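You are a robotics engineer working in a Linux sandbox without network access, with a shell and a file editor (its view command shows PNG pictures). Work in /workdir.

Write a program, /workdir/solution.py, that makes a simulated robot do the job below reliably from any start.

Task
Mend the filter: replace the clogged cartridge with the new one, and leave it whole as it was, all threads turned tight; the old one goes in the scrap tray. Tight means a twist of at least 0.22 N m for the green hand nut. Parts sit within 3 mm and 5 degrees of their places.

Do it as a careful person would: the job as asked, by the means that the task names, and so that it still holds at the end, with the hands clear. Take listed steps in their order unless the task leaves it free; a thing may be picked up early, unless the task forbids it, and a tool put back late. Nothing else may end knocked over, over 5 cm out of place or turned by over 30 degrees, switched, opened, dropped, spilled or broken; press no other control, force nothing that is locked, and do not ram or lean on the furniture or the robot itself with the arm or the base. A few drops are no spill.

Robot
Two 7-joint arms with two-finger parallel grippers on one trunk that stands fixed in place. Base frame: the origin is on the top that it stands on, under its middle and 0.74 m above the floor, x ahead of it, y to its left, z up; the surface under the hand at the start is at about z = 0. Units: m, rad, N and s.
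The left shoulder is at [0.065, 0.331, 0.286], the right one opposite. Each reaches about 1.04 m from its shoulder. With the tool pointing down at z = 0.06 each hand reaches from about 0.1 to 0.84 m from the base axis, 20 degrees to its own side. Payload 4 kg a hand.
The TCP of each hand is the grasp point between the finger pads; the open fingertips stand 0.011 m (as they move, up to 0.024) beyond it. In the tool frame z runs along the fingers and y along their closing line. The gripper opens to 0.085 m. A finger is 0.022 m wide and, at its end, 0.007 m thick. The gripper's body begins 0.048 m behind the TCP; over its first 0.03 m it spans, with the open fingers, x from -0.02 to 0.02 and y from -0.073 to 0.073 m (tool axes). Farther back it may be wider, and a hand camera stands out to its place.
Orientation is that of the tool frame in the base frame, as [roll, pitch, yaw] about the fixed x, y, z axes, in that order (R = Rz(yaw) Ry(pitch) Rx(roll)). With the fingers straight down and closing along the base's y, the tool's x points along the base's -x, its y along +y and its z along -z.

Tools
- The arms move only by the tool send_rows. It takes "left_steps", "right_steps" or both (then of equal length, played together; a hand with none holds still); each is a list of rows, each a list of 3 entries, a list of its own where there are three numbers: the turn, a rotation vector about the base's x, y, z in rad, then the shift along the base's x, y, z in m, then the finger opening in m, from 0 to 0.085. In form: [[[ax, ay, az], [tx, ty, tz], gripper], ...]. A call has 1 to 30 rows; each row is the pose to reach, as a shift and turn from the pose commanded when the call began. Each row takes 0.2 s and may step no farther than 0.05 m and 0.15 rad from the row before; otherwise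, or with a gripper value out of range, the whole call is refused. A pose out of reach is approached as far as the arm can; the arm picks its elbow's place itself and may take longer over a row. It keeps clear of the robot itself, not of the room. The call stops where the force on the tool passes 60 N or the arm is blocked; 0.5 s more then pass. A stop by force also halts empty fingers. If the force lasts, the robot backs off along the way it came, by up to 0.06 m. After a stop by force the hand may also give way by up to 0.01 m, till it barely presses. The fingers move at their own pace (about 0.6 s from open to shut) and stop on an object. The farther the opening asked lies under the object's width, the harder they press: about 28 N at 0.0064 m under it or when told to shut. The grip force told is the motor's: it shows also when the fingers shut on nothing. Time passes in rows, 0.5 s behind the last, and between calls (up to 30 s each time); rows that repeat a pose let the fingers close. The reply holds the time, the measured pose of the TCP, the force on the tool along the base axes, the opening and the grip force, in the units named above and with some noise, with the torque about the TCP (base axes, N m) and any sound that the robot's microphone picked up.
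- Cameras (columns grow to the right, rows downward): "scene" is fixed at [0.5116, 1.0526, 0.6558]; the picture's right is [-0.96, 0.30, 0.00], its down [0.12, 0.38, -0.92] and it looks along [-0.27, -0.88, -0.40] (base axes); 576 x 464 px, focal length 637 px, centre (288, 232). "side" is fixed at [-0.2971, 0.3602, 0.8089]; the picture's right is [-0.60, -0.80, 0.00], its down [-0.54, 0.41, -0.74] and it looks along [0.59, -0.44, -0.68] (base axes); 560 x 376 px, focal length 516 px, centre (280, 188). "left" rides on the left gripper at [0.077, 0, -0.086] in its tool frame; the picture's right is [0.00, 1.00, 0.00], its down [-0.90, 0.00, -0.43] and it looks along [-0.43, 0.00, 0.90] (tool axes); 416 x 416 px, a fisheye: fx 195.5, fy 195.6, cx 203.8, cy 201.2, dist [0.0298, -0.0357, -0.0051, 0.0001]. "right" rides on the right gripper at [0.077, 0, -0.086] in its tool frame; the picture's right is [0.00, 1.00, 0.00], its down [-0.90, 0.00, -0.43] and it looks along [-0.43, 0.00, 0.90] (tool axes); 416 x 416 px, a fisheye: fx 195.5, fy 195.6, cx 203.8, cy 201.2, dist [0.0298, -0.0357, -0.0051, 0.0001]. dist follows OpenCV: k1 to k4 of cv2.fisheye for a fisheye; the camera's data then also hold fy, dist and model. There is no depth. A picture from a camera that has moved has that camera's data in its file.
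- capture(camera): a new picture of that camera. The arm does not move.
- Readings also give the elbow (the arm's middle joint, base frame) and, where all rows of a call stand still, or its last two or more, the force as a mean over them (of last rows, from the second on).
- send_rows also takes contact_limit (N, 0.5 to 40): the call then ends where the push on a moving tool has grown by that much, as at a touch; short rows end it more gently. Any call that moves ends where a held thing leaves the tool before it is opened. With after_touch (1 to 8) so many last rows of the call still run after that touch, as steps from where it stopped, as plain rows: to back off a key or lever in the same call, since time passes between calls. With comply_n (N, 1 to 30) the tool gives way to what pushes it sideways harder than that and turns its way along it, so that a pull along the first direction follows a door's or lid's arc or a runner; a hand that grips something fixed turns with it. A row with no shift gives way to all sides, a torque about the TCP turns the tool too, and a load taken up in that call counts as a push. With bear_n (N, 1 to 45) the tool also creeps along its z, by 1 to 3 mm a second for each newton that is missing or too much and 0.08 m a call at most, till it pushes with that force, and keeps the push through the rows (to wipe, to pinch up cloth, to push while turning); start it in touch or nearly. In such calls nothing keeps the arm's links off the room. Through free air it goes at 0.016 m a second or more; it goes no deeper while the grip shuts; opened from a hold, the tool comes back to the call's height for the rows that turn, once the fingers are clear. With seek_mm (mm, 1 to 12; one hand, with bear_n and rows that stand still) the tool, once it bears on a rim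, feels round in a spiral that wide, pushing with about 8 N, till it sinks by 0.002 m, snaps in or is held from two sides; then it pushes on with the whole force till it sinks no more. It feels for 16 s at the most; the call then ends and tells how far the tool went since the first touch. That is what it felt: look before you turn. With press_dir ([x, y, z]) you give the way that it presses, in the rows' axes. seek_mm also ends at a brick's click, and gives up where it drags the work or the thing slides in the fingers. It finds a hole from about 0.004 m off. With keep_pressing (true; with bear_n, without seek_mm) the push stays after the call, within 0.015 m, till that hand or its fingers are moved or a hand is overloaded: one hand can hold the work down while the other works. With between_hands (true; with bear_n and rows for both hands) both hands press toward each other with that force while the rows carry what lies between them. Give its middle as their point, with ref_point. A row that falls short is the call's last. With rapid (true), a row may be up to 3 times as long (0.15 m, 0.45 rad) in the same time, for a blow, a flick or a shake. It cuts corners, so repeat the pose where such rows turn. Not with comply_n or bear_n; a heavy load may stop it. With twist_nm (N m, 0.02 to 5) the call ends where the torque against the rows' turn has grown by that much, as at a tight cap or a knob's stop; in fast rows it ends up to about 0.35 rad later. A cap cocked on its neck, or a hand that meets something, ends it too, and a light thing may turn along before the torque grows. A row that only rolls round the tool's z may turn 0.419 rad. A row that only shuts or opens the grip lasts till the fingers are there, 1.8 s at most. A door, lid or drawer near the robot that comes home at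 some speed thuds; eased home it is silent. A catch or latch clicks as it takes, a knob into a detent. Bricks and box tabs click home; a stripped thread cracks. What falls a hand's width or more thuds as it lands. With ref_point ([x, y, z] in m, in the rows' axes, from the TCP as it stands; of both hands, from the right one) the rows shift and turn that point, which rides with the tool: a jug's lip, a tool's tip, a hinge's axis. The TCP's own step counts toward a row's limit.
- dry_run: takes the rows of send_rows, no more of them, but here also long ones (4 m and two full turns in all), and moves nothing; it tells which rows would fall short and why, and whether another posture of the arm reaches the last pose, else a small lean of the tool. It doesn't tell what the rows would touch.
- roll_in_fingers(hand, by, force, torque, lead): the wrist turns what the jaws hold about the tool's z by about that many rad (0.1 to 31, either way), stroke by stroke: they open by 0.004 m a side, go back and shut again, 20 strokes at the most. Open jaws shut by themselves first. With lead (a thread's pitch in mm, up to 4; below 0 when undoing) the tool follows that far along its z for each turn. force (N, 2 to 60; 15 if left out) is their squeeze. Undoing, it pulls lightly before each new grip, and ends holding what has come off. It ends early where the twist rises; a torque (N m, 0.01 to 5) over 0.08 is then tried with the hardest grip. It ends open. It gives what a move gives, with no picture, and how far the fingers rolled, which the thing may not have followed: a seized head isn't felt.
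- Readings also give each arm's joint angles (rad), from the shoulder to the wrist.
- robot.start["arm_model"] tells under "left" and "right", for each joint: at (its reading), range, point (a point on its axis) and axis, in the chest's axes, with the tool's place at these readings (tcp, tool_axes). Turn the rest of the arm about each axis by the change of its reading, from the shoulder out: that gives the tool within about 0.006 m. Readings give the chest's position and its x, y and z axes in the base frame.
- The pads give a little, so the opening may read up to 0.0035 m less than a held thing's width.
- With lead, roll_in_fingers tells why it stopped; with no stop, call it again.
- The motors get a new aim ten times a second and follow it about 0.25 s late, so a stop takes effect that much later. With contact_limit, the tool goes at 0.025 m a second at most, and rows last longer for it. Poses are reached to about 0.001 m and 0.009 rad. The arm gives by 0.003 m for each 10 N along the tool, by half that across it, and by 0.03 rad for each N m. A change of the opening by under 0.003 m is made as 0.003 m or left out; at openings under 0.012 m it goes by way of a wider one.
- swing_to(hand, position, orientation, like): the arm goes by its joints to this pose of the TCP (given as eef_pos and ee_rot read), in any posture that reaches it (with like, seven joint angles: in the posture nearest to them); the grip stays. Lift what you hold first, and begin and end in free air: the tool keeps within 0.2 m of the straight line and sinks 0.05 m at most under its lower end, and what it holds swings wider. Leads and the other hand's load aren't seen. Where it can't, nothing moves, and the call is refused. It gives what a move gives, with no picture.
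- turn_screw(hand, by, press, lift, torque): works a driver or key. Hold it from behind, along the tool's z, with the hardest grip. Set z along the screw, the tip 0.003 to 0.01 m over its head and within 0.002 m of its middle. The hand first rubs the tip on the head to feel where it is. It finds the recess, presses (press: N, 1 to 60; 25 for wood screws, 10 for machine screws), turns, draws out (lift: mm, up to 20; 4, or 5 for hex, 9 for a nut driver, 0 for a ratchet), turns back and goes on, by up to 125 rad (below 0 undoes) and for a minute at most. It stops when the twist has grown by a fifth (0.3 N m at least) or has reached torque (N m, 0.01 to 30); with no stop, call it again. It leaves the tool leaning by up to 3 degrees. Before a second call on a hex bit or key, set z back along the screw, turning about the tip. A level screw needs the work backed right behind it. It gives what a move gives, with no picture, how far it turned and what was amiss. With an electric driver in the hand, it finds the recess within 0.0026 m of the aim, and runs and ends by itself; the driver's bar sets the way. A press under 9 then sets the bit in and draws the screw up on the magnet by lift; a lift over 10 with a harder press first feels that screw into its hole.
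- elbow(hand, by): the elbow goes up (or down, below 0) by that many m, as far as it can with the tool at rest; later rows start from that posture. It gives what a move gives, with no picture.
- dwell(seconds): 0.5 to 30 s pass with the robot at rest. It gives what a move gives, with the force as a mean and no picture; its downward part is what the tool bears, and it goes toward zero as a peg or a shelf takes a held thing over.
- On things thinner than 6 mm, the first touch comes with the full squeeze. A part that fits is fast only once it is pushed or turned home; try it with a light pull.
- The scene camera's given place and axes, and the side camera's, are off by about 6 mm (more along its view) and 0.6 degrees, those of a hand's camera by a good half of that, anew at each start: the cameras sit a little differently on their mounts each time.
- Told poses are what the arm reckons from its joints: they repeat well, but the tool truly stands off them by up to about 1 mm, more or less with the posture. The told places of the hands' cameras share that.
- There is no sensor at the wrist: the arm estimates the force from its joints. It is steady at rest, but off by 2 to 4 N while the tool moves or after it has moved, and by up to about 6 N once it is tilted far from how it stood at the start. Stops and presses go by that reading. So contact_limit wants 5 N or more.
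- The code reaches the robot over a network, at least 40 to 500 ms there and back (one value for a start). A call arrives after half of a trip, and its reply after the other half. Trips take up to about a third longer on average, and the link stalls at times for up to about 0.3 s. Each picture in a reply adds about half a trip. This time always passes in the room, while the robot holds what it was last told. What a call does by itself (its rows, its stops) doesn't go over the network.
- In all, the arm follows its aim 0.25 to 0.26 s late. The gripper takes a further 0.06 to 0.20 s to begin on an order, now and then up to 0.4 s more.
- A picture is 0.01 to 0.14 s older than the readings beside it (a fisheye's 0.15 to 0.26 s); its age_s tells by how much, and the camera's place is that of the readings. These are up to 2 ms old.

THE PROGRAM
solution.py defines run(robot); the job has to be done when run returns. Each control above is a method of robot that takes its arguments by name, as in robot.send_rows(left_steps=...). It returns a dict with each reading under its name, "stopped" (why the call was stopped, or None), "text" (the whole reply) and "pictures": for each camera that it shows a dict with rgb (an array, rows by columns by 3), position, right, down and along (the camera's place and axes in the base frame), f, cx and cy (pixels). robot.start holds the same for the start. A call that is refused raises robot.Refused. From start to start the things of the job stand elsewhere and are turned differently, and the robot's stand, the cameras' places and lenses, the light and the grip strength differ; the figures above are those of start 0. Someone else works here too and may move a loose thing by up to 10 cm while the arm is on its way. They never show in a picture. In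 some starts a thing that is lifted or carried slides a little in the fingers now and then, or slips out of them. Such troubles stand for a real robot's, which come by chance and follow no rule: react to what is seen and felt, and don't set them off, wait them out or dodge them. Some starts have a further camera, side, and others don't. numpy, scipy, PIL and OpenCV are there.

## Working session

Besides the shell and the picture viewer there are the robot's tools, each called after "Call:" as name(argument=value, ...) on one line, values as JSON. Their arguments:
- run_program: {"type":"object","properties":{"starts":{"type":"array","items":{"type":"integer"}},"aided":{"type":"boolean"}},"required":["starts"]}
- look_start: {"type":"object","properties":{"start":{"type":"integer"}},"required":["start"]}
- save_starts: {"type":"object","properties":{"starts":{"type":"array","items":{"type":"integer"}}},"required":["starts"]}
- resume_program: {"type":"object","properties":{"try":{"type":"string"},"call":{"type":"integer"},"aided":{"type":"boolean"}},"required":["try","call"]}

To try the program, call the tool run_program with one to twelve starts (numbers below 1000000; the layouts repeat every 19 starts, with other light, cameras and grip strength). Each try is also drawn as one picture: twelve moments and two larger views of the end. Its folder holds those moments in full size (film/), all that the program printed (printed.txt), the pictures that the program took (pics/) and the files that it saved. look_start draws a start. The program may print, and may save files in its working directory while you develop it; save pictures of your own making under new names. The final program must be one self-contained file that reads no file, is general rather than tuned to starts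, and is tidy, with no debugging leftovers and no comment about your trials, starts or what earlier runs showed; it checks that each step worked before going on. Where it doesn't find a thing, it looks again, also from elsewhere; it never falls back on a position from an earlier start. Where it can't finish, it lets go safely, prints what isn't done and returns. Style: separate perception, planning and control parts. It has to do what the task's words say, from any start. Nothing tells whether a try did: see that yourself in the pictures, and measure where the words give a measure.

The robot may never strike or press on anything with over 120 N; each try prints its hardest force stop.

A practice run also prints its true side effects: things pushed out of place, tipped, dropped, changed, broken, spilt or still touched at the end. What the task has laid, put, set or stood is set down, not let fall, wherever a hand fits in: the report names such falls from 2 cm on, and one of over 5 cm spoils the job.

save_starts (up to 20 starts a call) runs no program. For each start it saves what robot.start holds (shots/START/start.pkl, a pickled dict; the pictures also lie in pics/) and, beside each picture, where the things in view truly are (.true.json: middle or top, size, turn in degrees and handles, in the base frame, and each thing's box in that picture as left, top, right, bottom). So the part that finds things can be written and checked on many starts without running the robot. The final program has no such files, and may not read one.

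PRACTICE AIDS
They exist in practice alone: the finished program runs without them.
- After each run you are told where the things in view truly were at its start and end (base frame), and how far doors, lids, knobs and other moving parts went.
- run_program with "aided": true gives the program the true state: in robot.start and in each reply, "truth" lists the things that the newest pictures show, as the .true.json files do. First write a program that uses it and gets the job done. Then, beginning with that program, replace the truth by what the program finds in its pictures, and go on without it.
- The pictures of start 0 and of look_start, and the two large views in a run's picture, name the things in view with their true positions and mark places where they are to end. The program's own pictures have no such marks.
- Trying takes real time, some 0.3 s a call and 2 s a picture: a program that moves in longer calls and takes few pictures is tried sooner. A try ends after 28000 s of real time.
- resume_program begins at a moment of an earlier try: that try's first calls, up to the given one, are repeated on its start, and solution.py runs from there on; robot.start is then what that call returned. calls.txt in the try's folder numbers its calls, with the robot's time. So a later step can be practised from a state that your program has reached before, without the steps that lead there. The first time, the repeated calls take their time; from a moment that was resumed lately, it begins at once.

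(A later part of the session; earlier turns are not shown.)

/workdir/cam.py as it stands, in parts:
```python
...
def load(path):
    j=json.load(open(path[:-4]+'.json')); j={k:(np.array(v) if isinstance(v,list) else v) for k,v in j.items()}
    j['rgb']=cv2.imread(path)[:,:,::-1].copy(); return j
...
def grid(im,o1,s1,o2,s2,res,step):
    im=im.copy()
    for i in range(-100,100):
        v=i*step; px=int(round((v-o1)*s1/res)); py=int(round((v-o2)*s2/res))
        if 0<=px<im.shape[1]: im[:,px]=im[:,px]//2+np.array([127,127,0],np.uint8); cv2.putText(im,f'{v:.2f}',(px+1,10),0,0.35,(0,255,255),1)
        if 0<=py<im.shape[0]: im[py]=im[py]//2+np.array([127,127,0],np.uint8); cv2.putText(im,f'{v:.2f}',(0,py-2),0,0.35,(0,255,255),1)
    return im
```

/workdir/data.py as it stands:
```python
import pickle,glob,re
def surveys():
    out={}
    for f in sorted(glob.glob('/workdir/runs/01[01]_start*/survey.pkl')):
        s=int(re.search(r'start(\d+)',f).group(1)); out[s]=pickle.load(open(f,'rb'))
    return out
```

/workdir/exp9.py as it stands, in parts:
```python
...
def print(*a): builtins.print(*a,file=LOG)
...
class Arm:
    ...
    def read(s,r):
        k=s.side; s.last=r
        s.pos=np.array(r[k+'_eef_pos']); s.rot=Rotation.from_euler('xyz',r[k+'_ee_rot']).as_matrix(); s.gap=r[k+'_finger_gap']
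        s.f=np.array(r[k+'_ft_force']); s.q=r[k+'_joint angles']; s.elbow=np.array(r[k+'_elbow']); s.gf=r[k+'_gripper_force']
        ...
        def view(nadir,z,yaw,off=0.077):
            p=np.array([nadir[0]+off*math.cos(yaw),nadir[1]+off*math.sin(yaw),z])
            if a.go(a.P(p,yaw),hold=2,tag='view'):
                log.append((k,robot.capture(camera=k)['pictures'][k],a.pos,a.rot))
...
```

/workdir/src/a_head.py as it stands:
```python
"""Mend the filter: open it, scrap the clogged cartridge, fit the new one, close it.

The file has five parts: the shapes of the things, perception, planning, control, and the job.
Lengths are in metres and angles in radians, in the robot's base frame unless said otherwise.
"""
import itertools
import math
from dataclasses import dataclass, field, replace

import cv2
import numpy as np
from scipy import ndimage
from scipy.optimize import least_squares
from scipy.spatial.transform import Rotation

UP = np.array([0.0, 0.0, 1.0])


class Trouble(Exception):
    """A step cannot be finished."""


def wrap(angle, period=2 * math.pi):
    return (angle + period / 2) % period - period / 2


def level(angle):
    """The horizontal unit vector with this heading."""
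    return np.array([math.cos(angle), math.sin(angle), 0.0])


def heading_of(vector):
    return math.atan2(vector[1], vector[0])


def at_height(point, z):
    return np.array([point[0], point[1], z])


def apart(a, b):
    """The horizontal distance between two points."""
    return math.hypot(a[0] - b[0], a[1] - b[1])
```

View /workdir/v/a.png

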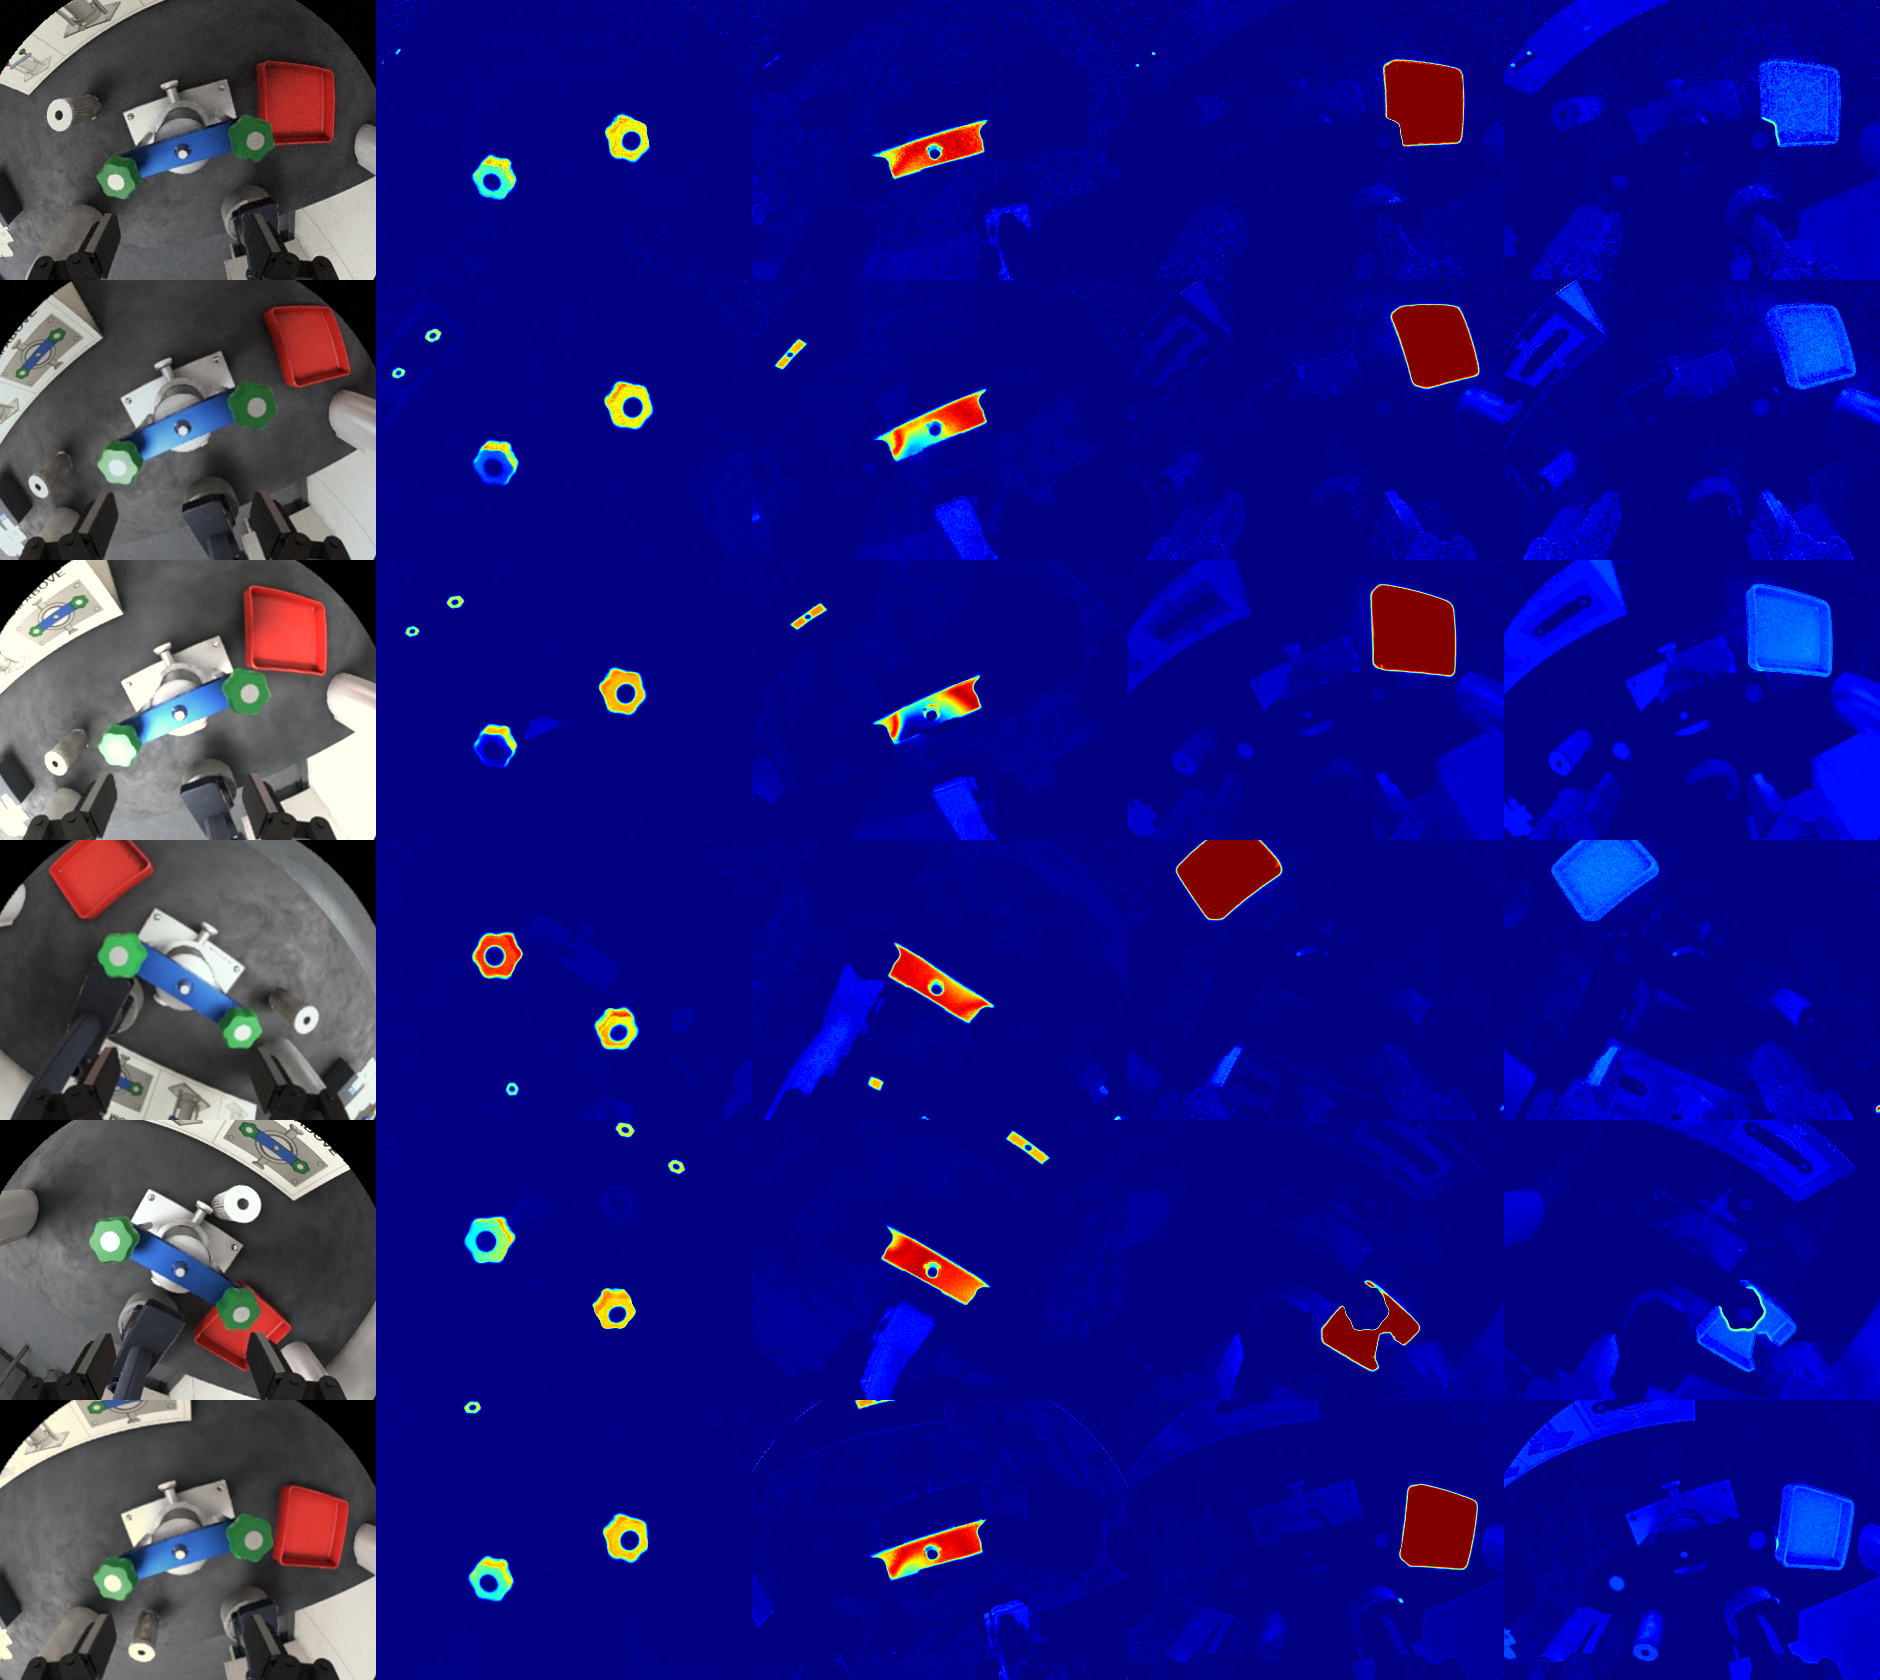

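```bash
cd /workdir && cat > p2.py <<'EOF'
exec(open('/workdir/src/a_head.py').read())
NUT_TOP=0.178; STUD_SPACING=0.112
class View:
    def __init__(self, picture, mount=np.zeros(6)):
        self.picture = picture
        self.set_mount(mount)
        rgb = picture["rgb"].astype(np.float32)
        grey = rgb.mean(2)
        plain = rgb[(grey > 40) & (grey < 220)]
        rgb /= np.median(plain / plain.mean(1, keepdims=True), axis=0)
        red, green, blue = rgb.transpose(2, 0, 1)
        grey = rgb.mean(2)
        self.rgb=rgb
        self.channels = {
            "light": np.log(grey + 20),
            "pale": np.log(red + 60),
            "green": np.minimum(green - red, 2 * (green - blue)) / (grey + 30),
            "blue": np.minimum(blue - red, 4 * (blue - green) + 20) / (grey + 30),
            "red": (red - np.maximum(green, blue)) / (grey + 30),
        }
    def set_mount(self, mount):
        axes = np.stack([self.picture[k] for k in ("right", "down", "along")], axis=1).astype(float)
        self.eye = np.asarray(self.picture["position"], float) + axes @ mount[:3]
        self.axes = axes @ Rotation.from_rotvec(mount[3:]).as_matrix()
    def project(self, points):
        p = self.picture
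        x, y, z = np.moveaxis((points - self.eye) @ self.axes, -1, 0)
        off = np.hypot(x, y) + 1e-9
        angle = np.arctan2(off, z)
        bent = angle * np.polyval([*p["dist"][::-1], 1.0], angle ** 2)
        bent = np.where(angle < 1.03, bent, 9.0)
        return np.stack([p["cx"] + p["f"] * bent * x / off, p["cy"] + p["fy"] * bent * y / off], -1)
    def sample(self, channel, points):
        u, v = np.moveaxis(self.project(points), -1, 0)
        return ndimage.map_coordinates(self.channels[channel], [v, u], order=1, cval=np.nan)

@dataclass
class Outline:
    points: np.ndarray
    normals: np.ndarray
    channel: str
    def turned(self, angle):
        turn = Rotation.from_rotvec(UP * angle).as_matrix()
        return Outline(self.points @ turn.T, self.normals @ turn.T, self.channel)
def circle(radius, channel, count=48):
    normals = np.array([level(a) for a in np.linspace(0, 2 * math.pi, count, endpoint=False)])
    return Outline(radius * normals, normals, channel)
def grid_about(centre, half, cell):
    steps = np.arange(-round(half / cell), round(half / cell) + 1) * cell
    x, y = np.meshgrid(steps, steps, indexing="ij")
    return np.stack([x, y, 0 * x], -1) + centre
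def outline_scores(view, outline, centre, half, cell, band, full):
    pad = round((np.abs(outline.points).max() + band) / cell) + 1
    plan = view.sample(outline.channel, grid_about(centre, (round(half / cell) + pad) * cell, cell))
    size = len(plan) - 2 * pad
    def shifted(offset):
        i, j = np.round(offset[:2] / cell).astype(int) + pad
        return plan[i:i + size, j:j + size]
    total = np.zeros((size, size))
    for point, normal in zip(outline.points, outline.normals):
        step = shifted(point - band * normal) - shifted(point + band * normal)
        total += np.nan_to_num(np.clip(step / full, -1, 1))
    return total / len(outline.points)
def peaks(scores, grid, least, gap):
    size = 2 * round(gap / (grid[1, 0, 0] - grid[0, 0, 0])) + 1
    scores = ndimage.gaussian_filter(scores, 0.8)
    tops = np.argwhere((scores == ndimage.maximum_filter(scores, size)) & (scores > least))
    return sorted(((scores[i, j], grid[i, j]) for i, j in tops), key=lambda peak: -peak[0])
def fit_outline(view, outline, centre, reach, angle=0.0):
    centre = np.array(centre, float); grown = 0.0
    for span in (reach, 0.6*reach, 0.6 * reach):
        shape = outline.turned(angle)
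        offsets = np.linspace(-span, span, 41) + grown
        profiles = view.sample(outline.channel, centre + shape.points[:, None] + offsets[:, None] * shape.normals[:, None])
        pixel = np.linalg.norm(centre - view.eye) / view.picture["f"]
        slopes = np.nan_to_num(-ndimage.gaussian_filter1d(profiles, 0.7 * pixel / (span / 20), axis=1, order=1, mode="nearest"))
        strength = slopes.max(1)
        weights = np.clip(slopes - 0.6 * strength[:, None], 0, None) + 1e-12
        edges = weights @ offsets / weights.sum(1)
        seen = np.clip(strength / (np.median(strength) + 1e-9), 0, 1)
        system = np.c_[shape.normals[:, :2], np.cross(shape.points, shape.normals)[:, 2], np.ones(len(edges))]
        trust = seen
        for _ in range(6):
            change = np.linalg.lstsq(system * trust[:, None], edges * trust, rcond=1e-6)[0]
            misfit = edges - system @ change
            trust = seen / np.hypot(1, misfit / (0.4 * pixel))
        centre[:2] += change[:2]; angle += change[2]; grown = change[3]
    return centre, angle, grown, np.mean((abs(misfit) < 0.6*pixel) & (seen>0.3)), np.median(abs(misfit))/pixel
CAP=circle(0.007,'pale'); KNOB=circle(0.018,'green',24)
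def find_cap(view,near,half):
    sc=outline_scores(view,circle(0.007,'pale',16),near,half,0.001,0.003,0.15)
    pk=peaks(sc,grid_about(near,half,0.001),0.3,0.01)
    if not pk: return None
    return (pk[0][0],*fit_outline(view,CAP,pk[0][1],0.004))
def find_studs(view):
    c=at_height(view.eye,NUT_TOP-0.008)
    pk=peaks(outline_scores(view,KNOB,c,0.3,0.002,0.007,0.15),grid_about(c,0.3,0.002),0.4,0.02)
    for (sa,a),(sb,b) in itertools.combinations(pk,2):
        if abs(apart(a,b)-STUD_SPACING)<0.015:
            line=at_height(a,0.152)+np.linspace(0.25,0.75,15)[:,None]*(b-a)
            bl=np.mean(view.sample('blue',line)>0.15)
            if bl>0.3: return np.array(sorted([at_height(a,NUT_TOP),at_height(b,NUT_TOP)],key=lambda p:p[1])),(sa,sb,bl,len(pk))
def calibrate(views,studs):
    seen=[]
    for v in views:
        for i,s in enumerate(studs):
            r=find_cap(v,s,0.016)
            if r and r[4]>0.7 and abs(r[3])<0.0015: seen.append((v,i,v.project(r[1])))
            else: print('   reject',None if r is None else np.round([r[0],*r[3:]],4))
    def misfit(x):
        for v in views: v.set_mount(x[:6])
        pl=np.c_[x[6:].reshape(2,2),[NUT_TOP]*2]
        return np.r_[np.concatenate([(v.project(pl[i])-uv)/0.4 for v,i,uv in seen]),x[:3]/0.006,x[3:6]/0.01,(apart(*pl)-STUD_SPACING)/0.0003]
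    s=least_squares(misfit,np.r_[np.zeros(6),studs[:,:2].ravel()],x_scale=0.001,loss='soft_l1')
    m=misfit(s.x)[:-7]*0.4
    return s.x[:6],np.c_[s.x[6:].reshape(2,2),[NUT_TOP]*2],np.sqrt(np.mean(m**2)),len(seen)
if __name__=='__main__':
    from data import *
    import time
    for s,(log,t) in surveys().items():
        T=np.array(sorted([x['centre'] for x in t if x['name']=='green hand nut'],key=lambda p:p[1]))
        for k in ('left','right'):
            t0=time.time()
            V=[View(p) for side,p,_,_ in log if side==k]
            st,info=find_studs(V[0])
            mount,st2,rms,n=calibrate(V[:1]+V[2:],st)
            print(s,k,np.round(info,2),'coarse',((st-T)[:,:2].ravel()*1000).round(0),'mount',(mount*1000).round(1),'err',((st2-T)[:,:2].ravel()*1000).round(1),'rms',round(rms,2),n,round(time.time()-t0,1))
EOF
python3 p2.py
```

```text
19 left [1.   0.99 0.93 8.  ] coarse [-4.  4. -4.  4.] mount [ 0.3 -1.9 -2.5 -4.   5.7  1.7] err [-1.   0.4 -0.6  0.4] rms 0.14 12 0.9
19 right [0.99 0.99 0.87 8.  ] coarse [-5. -4. -5.  2.] mount [-2.  -5.1  2.9 -1.5 -0.1 -0.3] err [-0.1  0.2  0.2  0.2] rms 0.1 12 0.9
20 left [1.   0.99 0.87 8.  ] coarse [2. 2. 2. 4.] mount [-1.1  2.  -0.5 -4.1  8.9  8.1] err [-0.   0.7  0.5  0.7] rms 0.11 12 0.7
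20 right [ 1.    0.99  0.93 11.  ] coarse [-5. -4. -7. -2.] mount [-0.9 -2.7 -0.8  2.7 -6.2  1.3] err [ 0.1  0.1 -0.1  0.1] rms 0.13 12 0.7
21 left [0.99 0.95 0.93 7.  ] coarse [-2.  4. -2.  8.] mount [ 2.9 -1.2  6.3  0.7  6.8  5.1] err [1.1 0.5 0.8 0.5] rms 0.08 12 0.8
21 right [0.99 0.98 0.93 8.  ] coarse [-5.  3. -3.  5.] mount [ 1.6 -2.8 -1.2 -5.5  0.6 -3.8] err [ 0.1  1.1 -0.4  1.1] rms 0.11 12 0.7
22 left [1.   1.   0.93 8.  ] coarse [-6. -0. -6.  2.] mount [-0.1 -3.1 -5.7 -6.6  2.3 -0.7] err [-1.3  0.2 -1.9  0.2] rms 0.14 12 0.7
22 right [1.   0.99 0.87 9.  ] coarse [-1.  0. -1.  4.] mount [ 0.1 -1.5  1.9 -8.9  3.1 -2.7] err [-0.2  0.6 -1.3  0.6] rms 0.19 12 0.5
23 left [1.   0.99 0.93 9.  ] coarse [-2. -1. -2.  3.] mount [-0.9 -0.9  2.7 -3.5  6.8  0.7] err [-0.8 -0.2 -0.7 -0.2] rms 0.12 12 0.6
23 right [0.99 0.99 0.93 8.  ] coarse [-4. -0. -4.  2.] mount [ 1.5 -2.4 -0.1 -4.6 -1.8 -1.1] err [-0.4 -0.1 -0.8 -0.1] rms 0.13 12 0.7
24 left [1.   0.99 0.93 8.  ] coarse [ 3. -1.  3.  3.] mount [-0.6  0.4  5.2 -6.1  5.8  4.2] err [1.  0.1 1.3 0.1] rms 0.12 12 0.7
24 right [1.   0.99 0.93 7.  ] coarse [-3. -0. -3.  4.] mount [ 1.1 -2.3  0.9 -1.7  4.1  2.8] err [ 0.6 -0.   0.1 -0. ] rms 0.13 12 0.7
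25 left [1.   0.99 0.93 4.  ] coarse [-3. -3. -3.  1.] mount [ 0.7 -1.7 -1.2 -4.  -1.   1.9] err [-0.3 -1.5 -0.1 -1.5] rms 0.15 12 0.7
25 right [1.   0.99 0.93 5.  ] coarse [-1. -2. -3. -0.] mount [-1.3 -0.5 -1.1 -1.3 -0.3  0.8] err [-0.1  0.4 -0.4  0.4] rms 0.12 12 0.6
26 left [1.   0.99 0.93 8.  ] coarse [-3.  3. -3.  7.] mount [ 2.8 -1.1 -2.  -0.   3.9  3.4] err [0.7 0.6 0.9 0.6] rms 0.1 12 0.7
26 right [0.99 0.98 0.93 7.  ] coarse [ 4. -0.  4.  6.] mount [ 1.   1.4 11.7 -6.2  3.9  0.2] err [-0.3  0.2 -0.7  0.2] rms 0.23 12 0.9
27 left [ 0.98  0.97  0.93 10.  ] coarse [-3.  2. -3.  8.] mount [ 1.1 -0.6  8.2  2.1 10.1 -0.7] err [1.2 0.5 1.  0.6] rms 0.12 12 0.8
27 right [ 0.99  0.98  0.93 11.  ] coarse [2. 0. 2. 2.] mount [-1.2  3.5 -0.5 -0.1  6.4  0.4] err [-0.1  0.1  0.3  0.1] rms 0.14 12 0.6
28 left [1.   0.99 0.93 8.  ] coarse [5. 0. 5. 4.] mount [-0.6  5.5  1.8 -2.4  3.7  1.3] err [-0.4  1.2 -0.   1.2] rms 0.24 12 0.7
28 right [1.   0.99 0.93 8.  ] coarse [-6. -1. -6.  1.] mount [-0.5 -4.5 -3.1 -3.   1.4  0.1] err [-0.3 -0.3 -0.2 -0.4] rms 0.2 12 0.7
29 left [1.   0.99 0.93 8.  ] coarse [-2. -1. -2.  5.] mount [ 1.3 -2.2  5.9  2.  -0.8 -2.2] err [0.9 0.6 0.9 0.6] rms 0.12 12 0.7
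29 right [0.99 0.99 0.93 6.  ] coarse [-4. -0. -4.  2.] mount [ 0.7 -3.  -0.9 -2.   1.1  2.2] err [ 0.1 -0.2 -0.3 -0.2] rms 0.12 12 0.7
30 left [1.   0.97 0.87 9.  ] coarse [-5.  0. -5.  0.] mount [-0.8 -5.  -1.8 -6.7  4.6 -1.9] err [ 0.2 -1.9 -0.1 -1.9] rms 0.28 12 0.7
30 right [1.   0.98 0.87 8.  ] coarse [-2.  4. -2.  6.] mount [ 1.8  0.4  3.4 -1.6  6.1  6.1] err [-0.3 -0.1 -0.7 -0.2] rms 0.1 12 0.7
31 left [1.   0.99 0.93 9.  ] coarse [1. 4. 3. 4.] mount [ 1.7  1.4 -5.  -7.4  1.9 -1.4] err [ 0.4  1.3 -0.   1.3] rms 0.09 12 0.7
31 right [0.99 0.96 0.93 9.  ] coarse [-6.  4. -6.  6.] mount [ 2.6 -3.   0.3  1.7  7.8 -0.8] err [ 0.4 -0.1  0.2 -0.1] rms 0.08 12 0.6
32 left [0.99 0.99 0.93 7.  ] coarse [-2. -4. -2.  0.] mount [-3.  -1.5  1.7  2.1  4.1  2. ] err [ 0.7 -0.8  1.3 -0.8] rms 0.11 12 0.7
32 right [1.   0.99 0.93 4.  ] coarse [ 3. -0.  3.  4.] mount [ 2.2  1.   3.  -4.9 -0.2  4.2] err [ 0.5 -0.2  0.7 -0.3] rms 0.2 12 0.7
33 left [ 1.    0.99  0.93 10.  ] coarse [ 1. -1.  1.  3.] mount [-0.9  0.1  0.3 -6.   3.5  4.5] err [0.5 0.2 0.7 0.2] rms 0.18 12 0.7
33 right [0.99 0.99 0.93 8.  ] coarse [1. 3. 3. 9.] mount [ 3.9  0.9  4.5 -3.9  7.9  4.3] err [-0.3 -0.4  0.4 -0.4] rms 0.14 12 0.8
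34 left [1.   0.99 0.87 9.  ] coarse [ 3. -1.  3.  3.] mount [-1.2  1.4  1.  -6.5  2.6  1.5] err [0.7 0.6 1.3 0.6] rms 0.11 12 0.6
34 right [1.   0.99 0.93 8.  ] coarse [-6. -2. -6.  2.] mount [-1.7 -4.  -2.8 -1.2  4.8  2.3] err [-0.1  0.3 -0.1  0.3] rms 0.09 12 0.7
35 left [0.99 0.99 0.93 6.  ] coarse [-3.  2. -3.  4.] mount [ 2.2 -1.3  0.5  2.4  5.   1.2] err [ 1.1 -0.6  1.1 -0.6] rms 0.13 12 0.6
35 right [0.99 0.99 0.93 7.  ] coarse [-5. -1. -5.  1.] mount [ 0.3 -2.6 -3.5  3.4 -0.   0.1] err [-0.1 -0.6 -0.  -0.6] rms 0.09 12 0.7
36 left [ 0.99  0.99  0.93 12.  ] coarse [1. 1. 1. 5.] mount [ 3.5  2.   3.4 -3.3  1.5 -2. ] err [ 0.7 -0.6 -0.2 -0.6] rms 0.11 12 0.7
36 right [ 0.99  0.99  0.93 10.  ] coarse [1. 0. 1. 2.] mount [-0.4 -0.1 -3.8 -5.6  3.3 -2.9] err [ 0.2  0.1 -0.1  0.1] rms 0.12 12 0.6
37 left [1.   1.   0.87 7.  ] coarse [-2. -2. -2.  0.] mount [-4.5  0.  -2.7 -5.8  5.7  2.7] err [-0.8  1.3 -1.   1.3] rms 0.12 12 0.7
37 right [1.   1.   0.93 7.  ] coarse [-2.  2. -2.  0.] mount [-0.2 -0.2 -7.3 -3.4 -0.1 -0.8] err [0.2 1.4 0.2 1.4] rms 0.11 12 0.7
46 left [ 0.98  0.98  0.93 11.  ] coarse [-6.  6. -4.  8.] mount [ 2.3  0.3  0.6  3.  13.9 -2.6] err [-1.4 -0.  -1.4  0. ] rms 0.11 12 0.7
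46 right [ 0.97  0.97  0.93 10.  ] coarse [-3.  2. -3.  8.] mount [ 2.5 -1.   6.8 -2.4  6.6  1.4] err [-0.3 -0.2 -0.2 -0.2] rms 0.21 12 0.7
```

```bash
cd /workdir && cat > p3.py <<'EOF'
exec(open('/workdir/p2.py').read().replace("if __name__=='__main__'","if 0"))
from data import *
import pickle,os
def calibrated():
    if os.path.exists('cal.pkl'): return pickle.load(open('cal.pkl','rb'))
    out={}
    for s,(log,t) in surveys().items():
        m={}
        for k in ('left','right'):
            V=[View(p) for side,p,_,_ in log if side==k]
            m[k]=calibrate(V[:1]+V[2:],find_studs(V[0])[0])[:2]
        out[s]=m
    pickle.dump(out,open('cal.pkl','wb')); return out
if __name__=='__main__':
    C=calibrated(); ims=[]
    for s,(log,t) in surveys().items():
        V=[View(p,C[s][k][0]) for k,p,_,_ in log]
        G=grid_about(np.array([0.2,0,0]),0.5,0.004)[40:-30]
        L=[]
        for i in (0,1,6,7,8,13):
            v=V[i]; l=v.sample('light',G); d=(G-v.eye)@v.axes
            l[d[...,1]/d[...,2]>0.2]=np.nan; L.append(l)
        m=np.exp(np.nanmin(L,0))-20
        im=np.clip(np.nan_to_num(m)*1.8,0,255).astype(np.uint8)[::-1,::-1]
        im=cv2.resize(im,None,fx=1.5,fy=1.5); cv2.putText(im,str(s),(4,16),0,0.6,255,1); ims.append(im)
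    cv2.imwrite('v/a.png',np.vstack([np.hstack(ims[i:i+5]) for i in range(0,20,5)]))
EOF
python3 p3.py 2>&1 | grep -v Warn | tail -3; grep -h -E "^(view| left| right)" runs/01[01]_start*/{printed,log}.txt 2>/dev/null | sed -E 's/.*(left|right) t.*elb \[ *([-0-9.]+) +([-0-9.]+).*/\1 \2 \3/' | awk '{y=$3<0?-$3:$3; if(y>m[$1])m[$1]=y} END{for(k in m)print k,m[k]}'
```

```text
  m=np.exp(np.nanmin(L,0))-20
left 0.36
right 0.38
```

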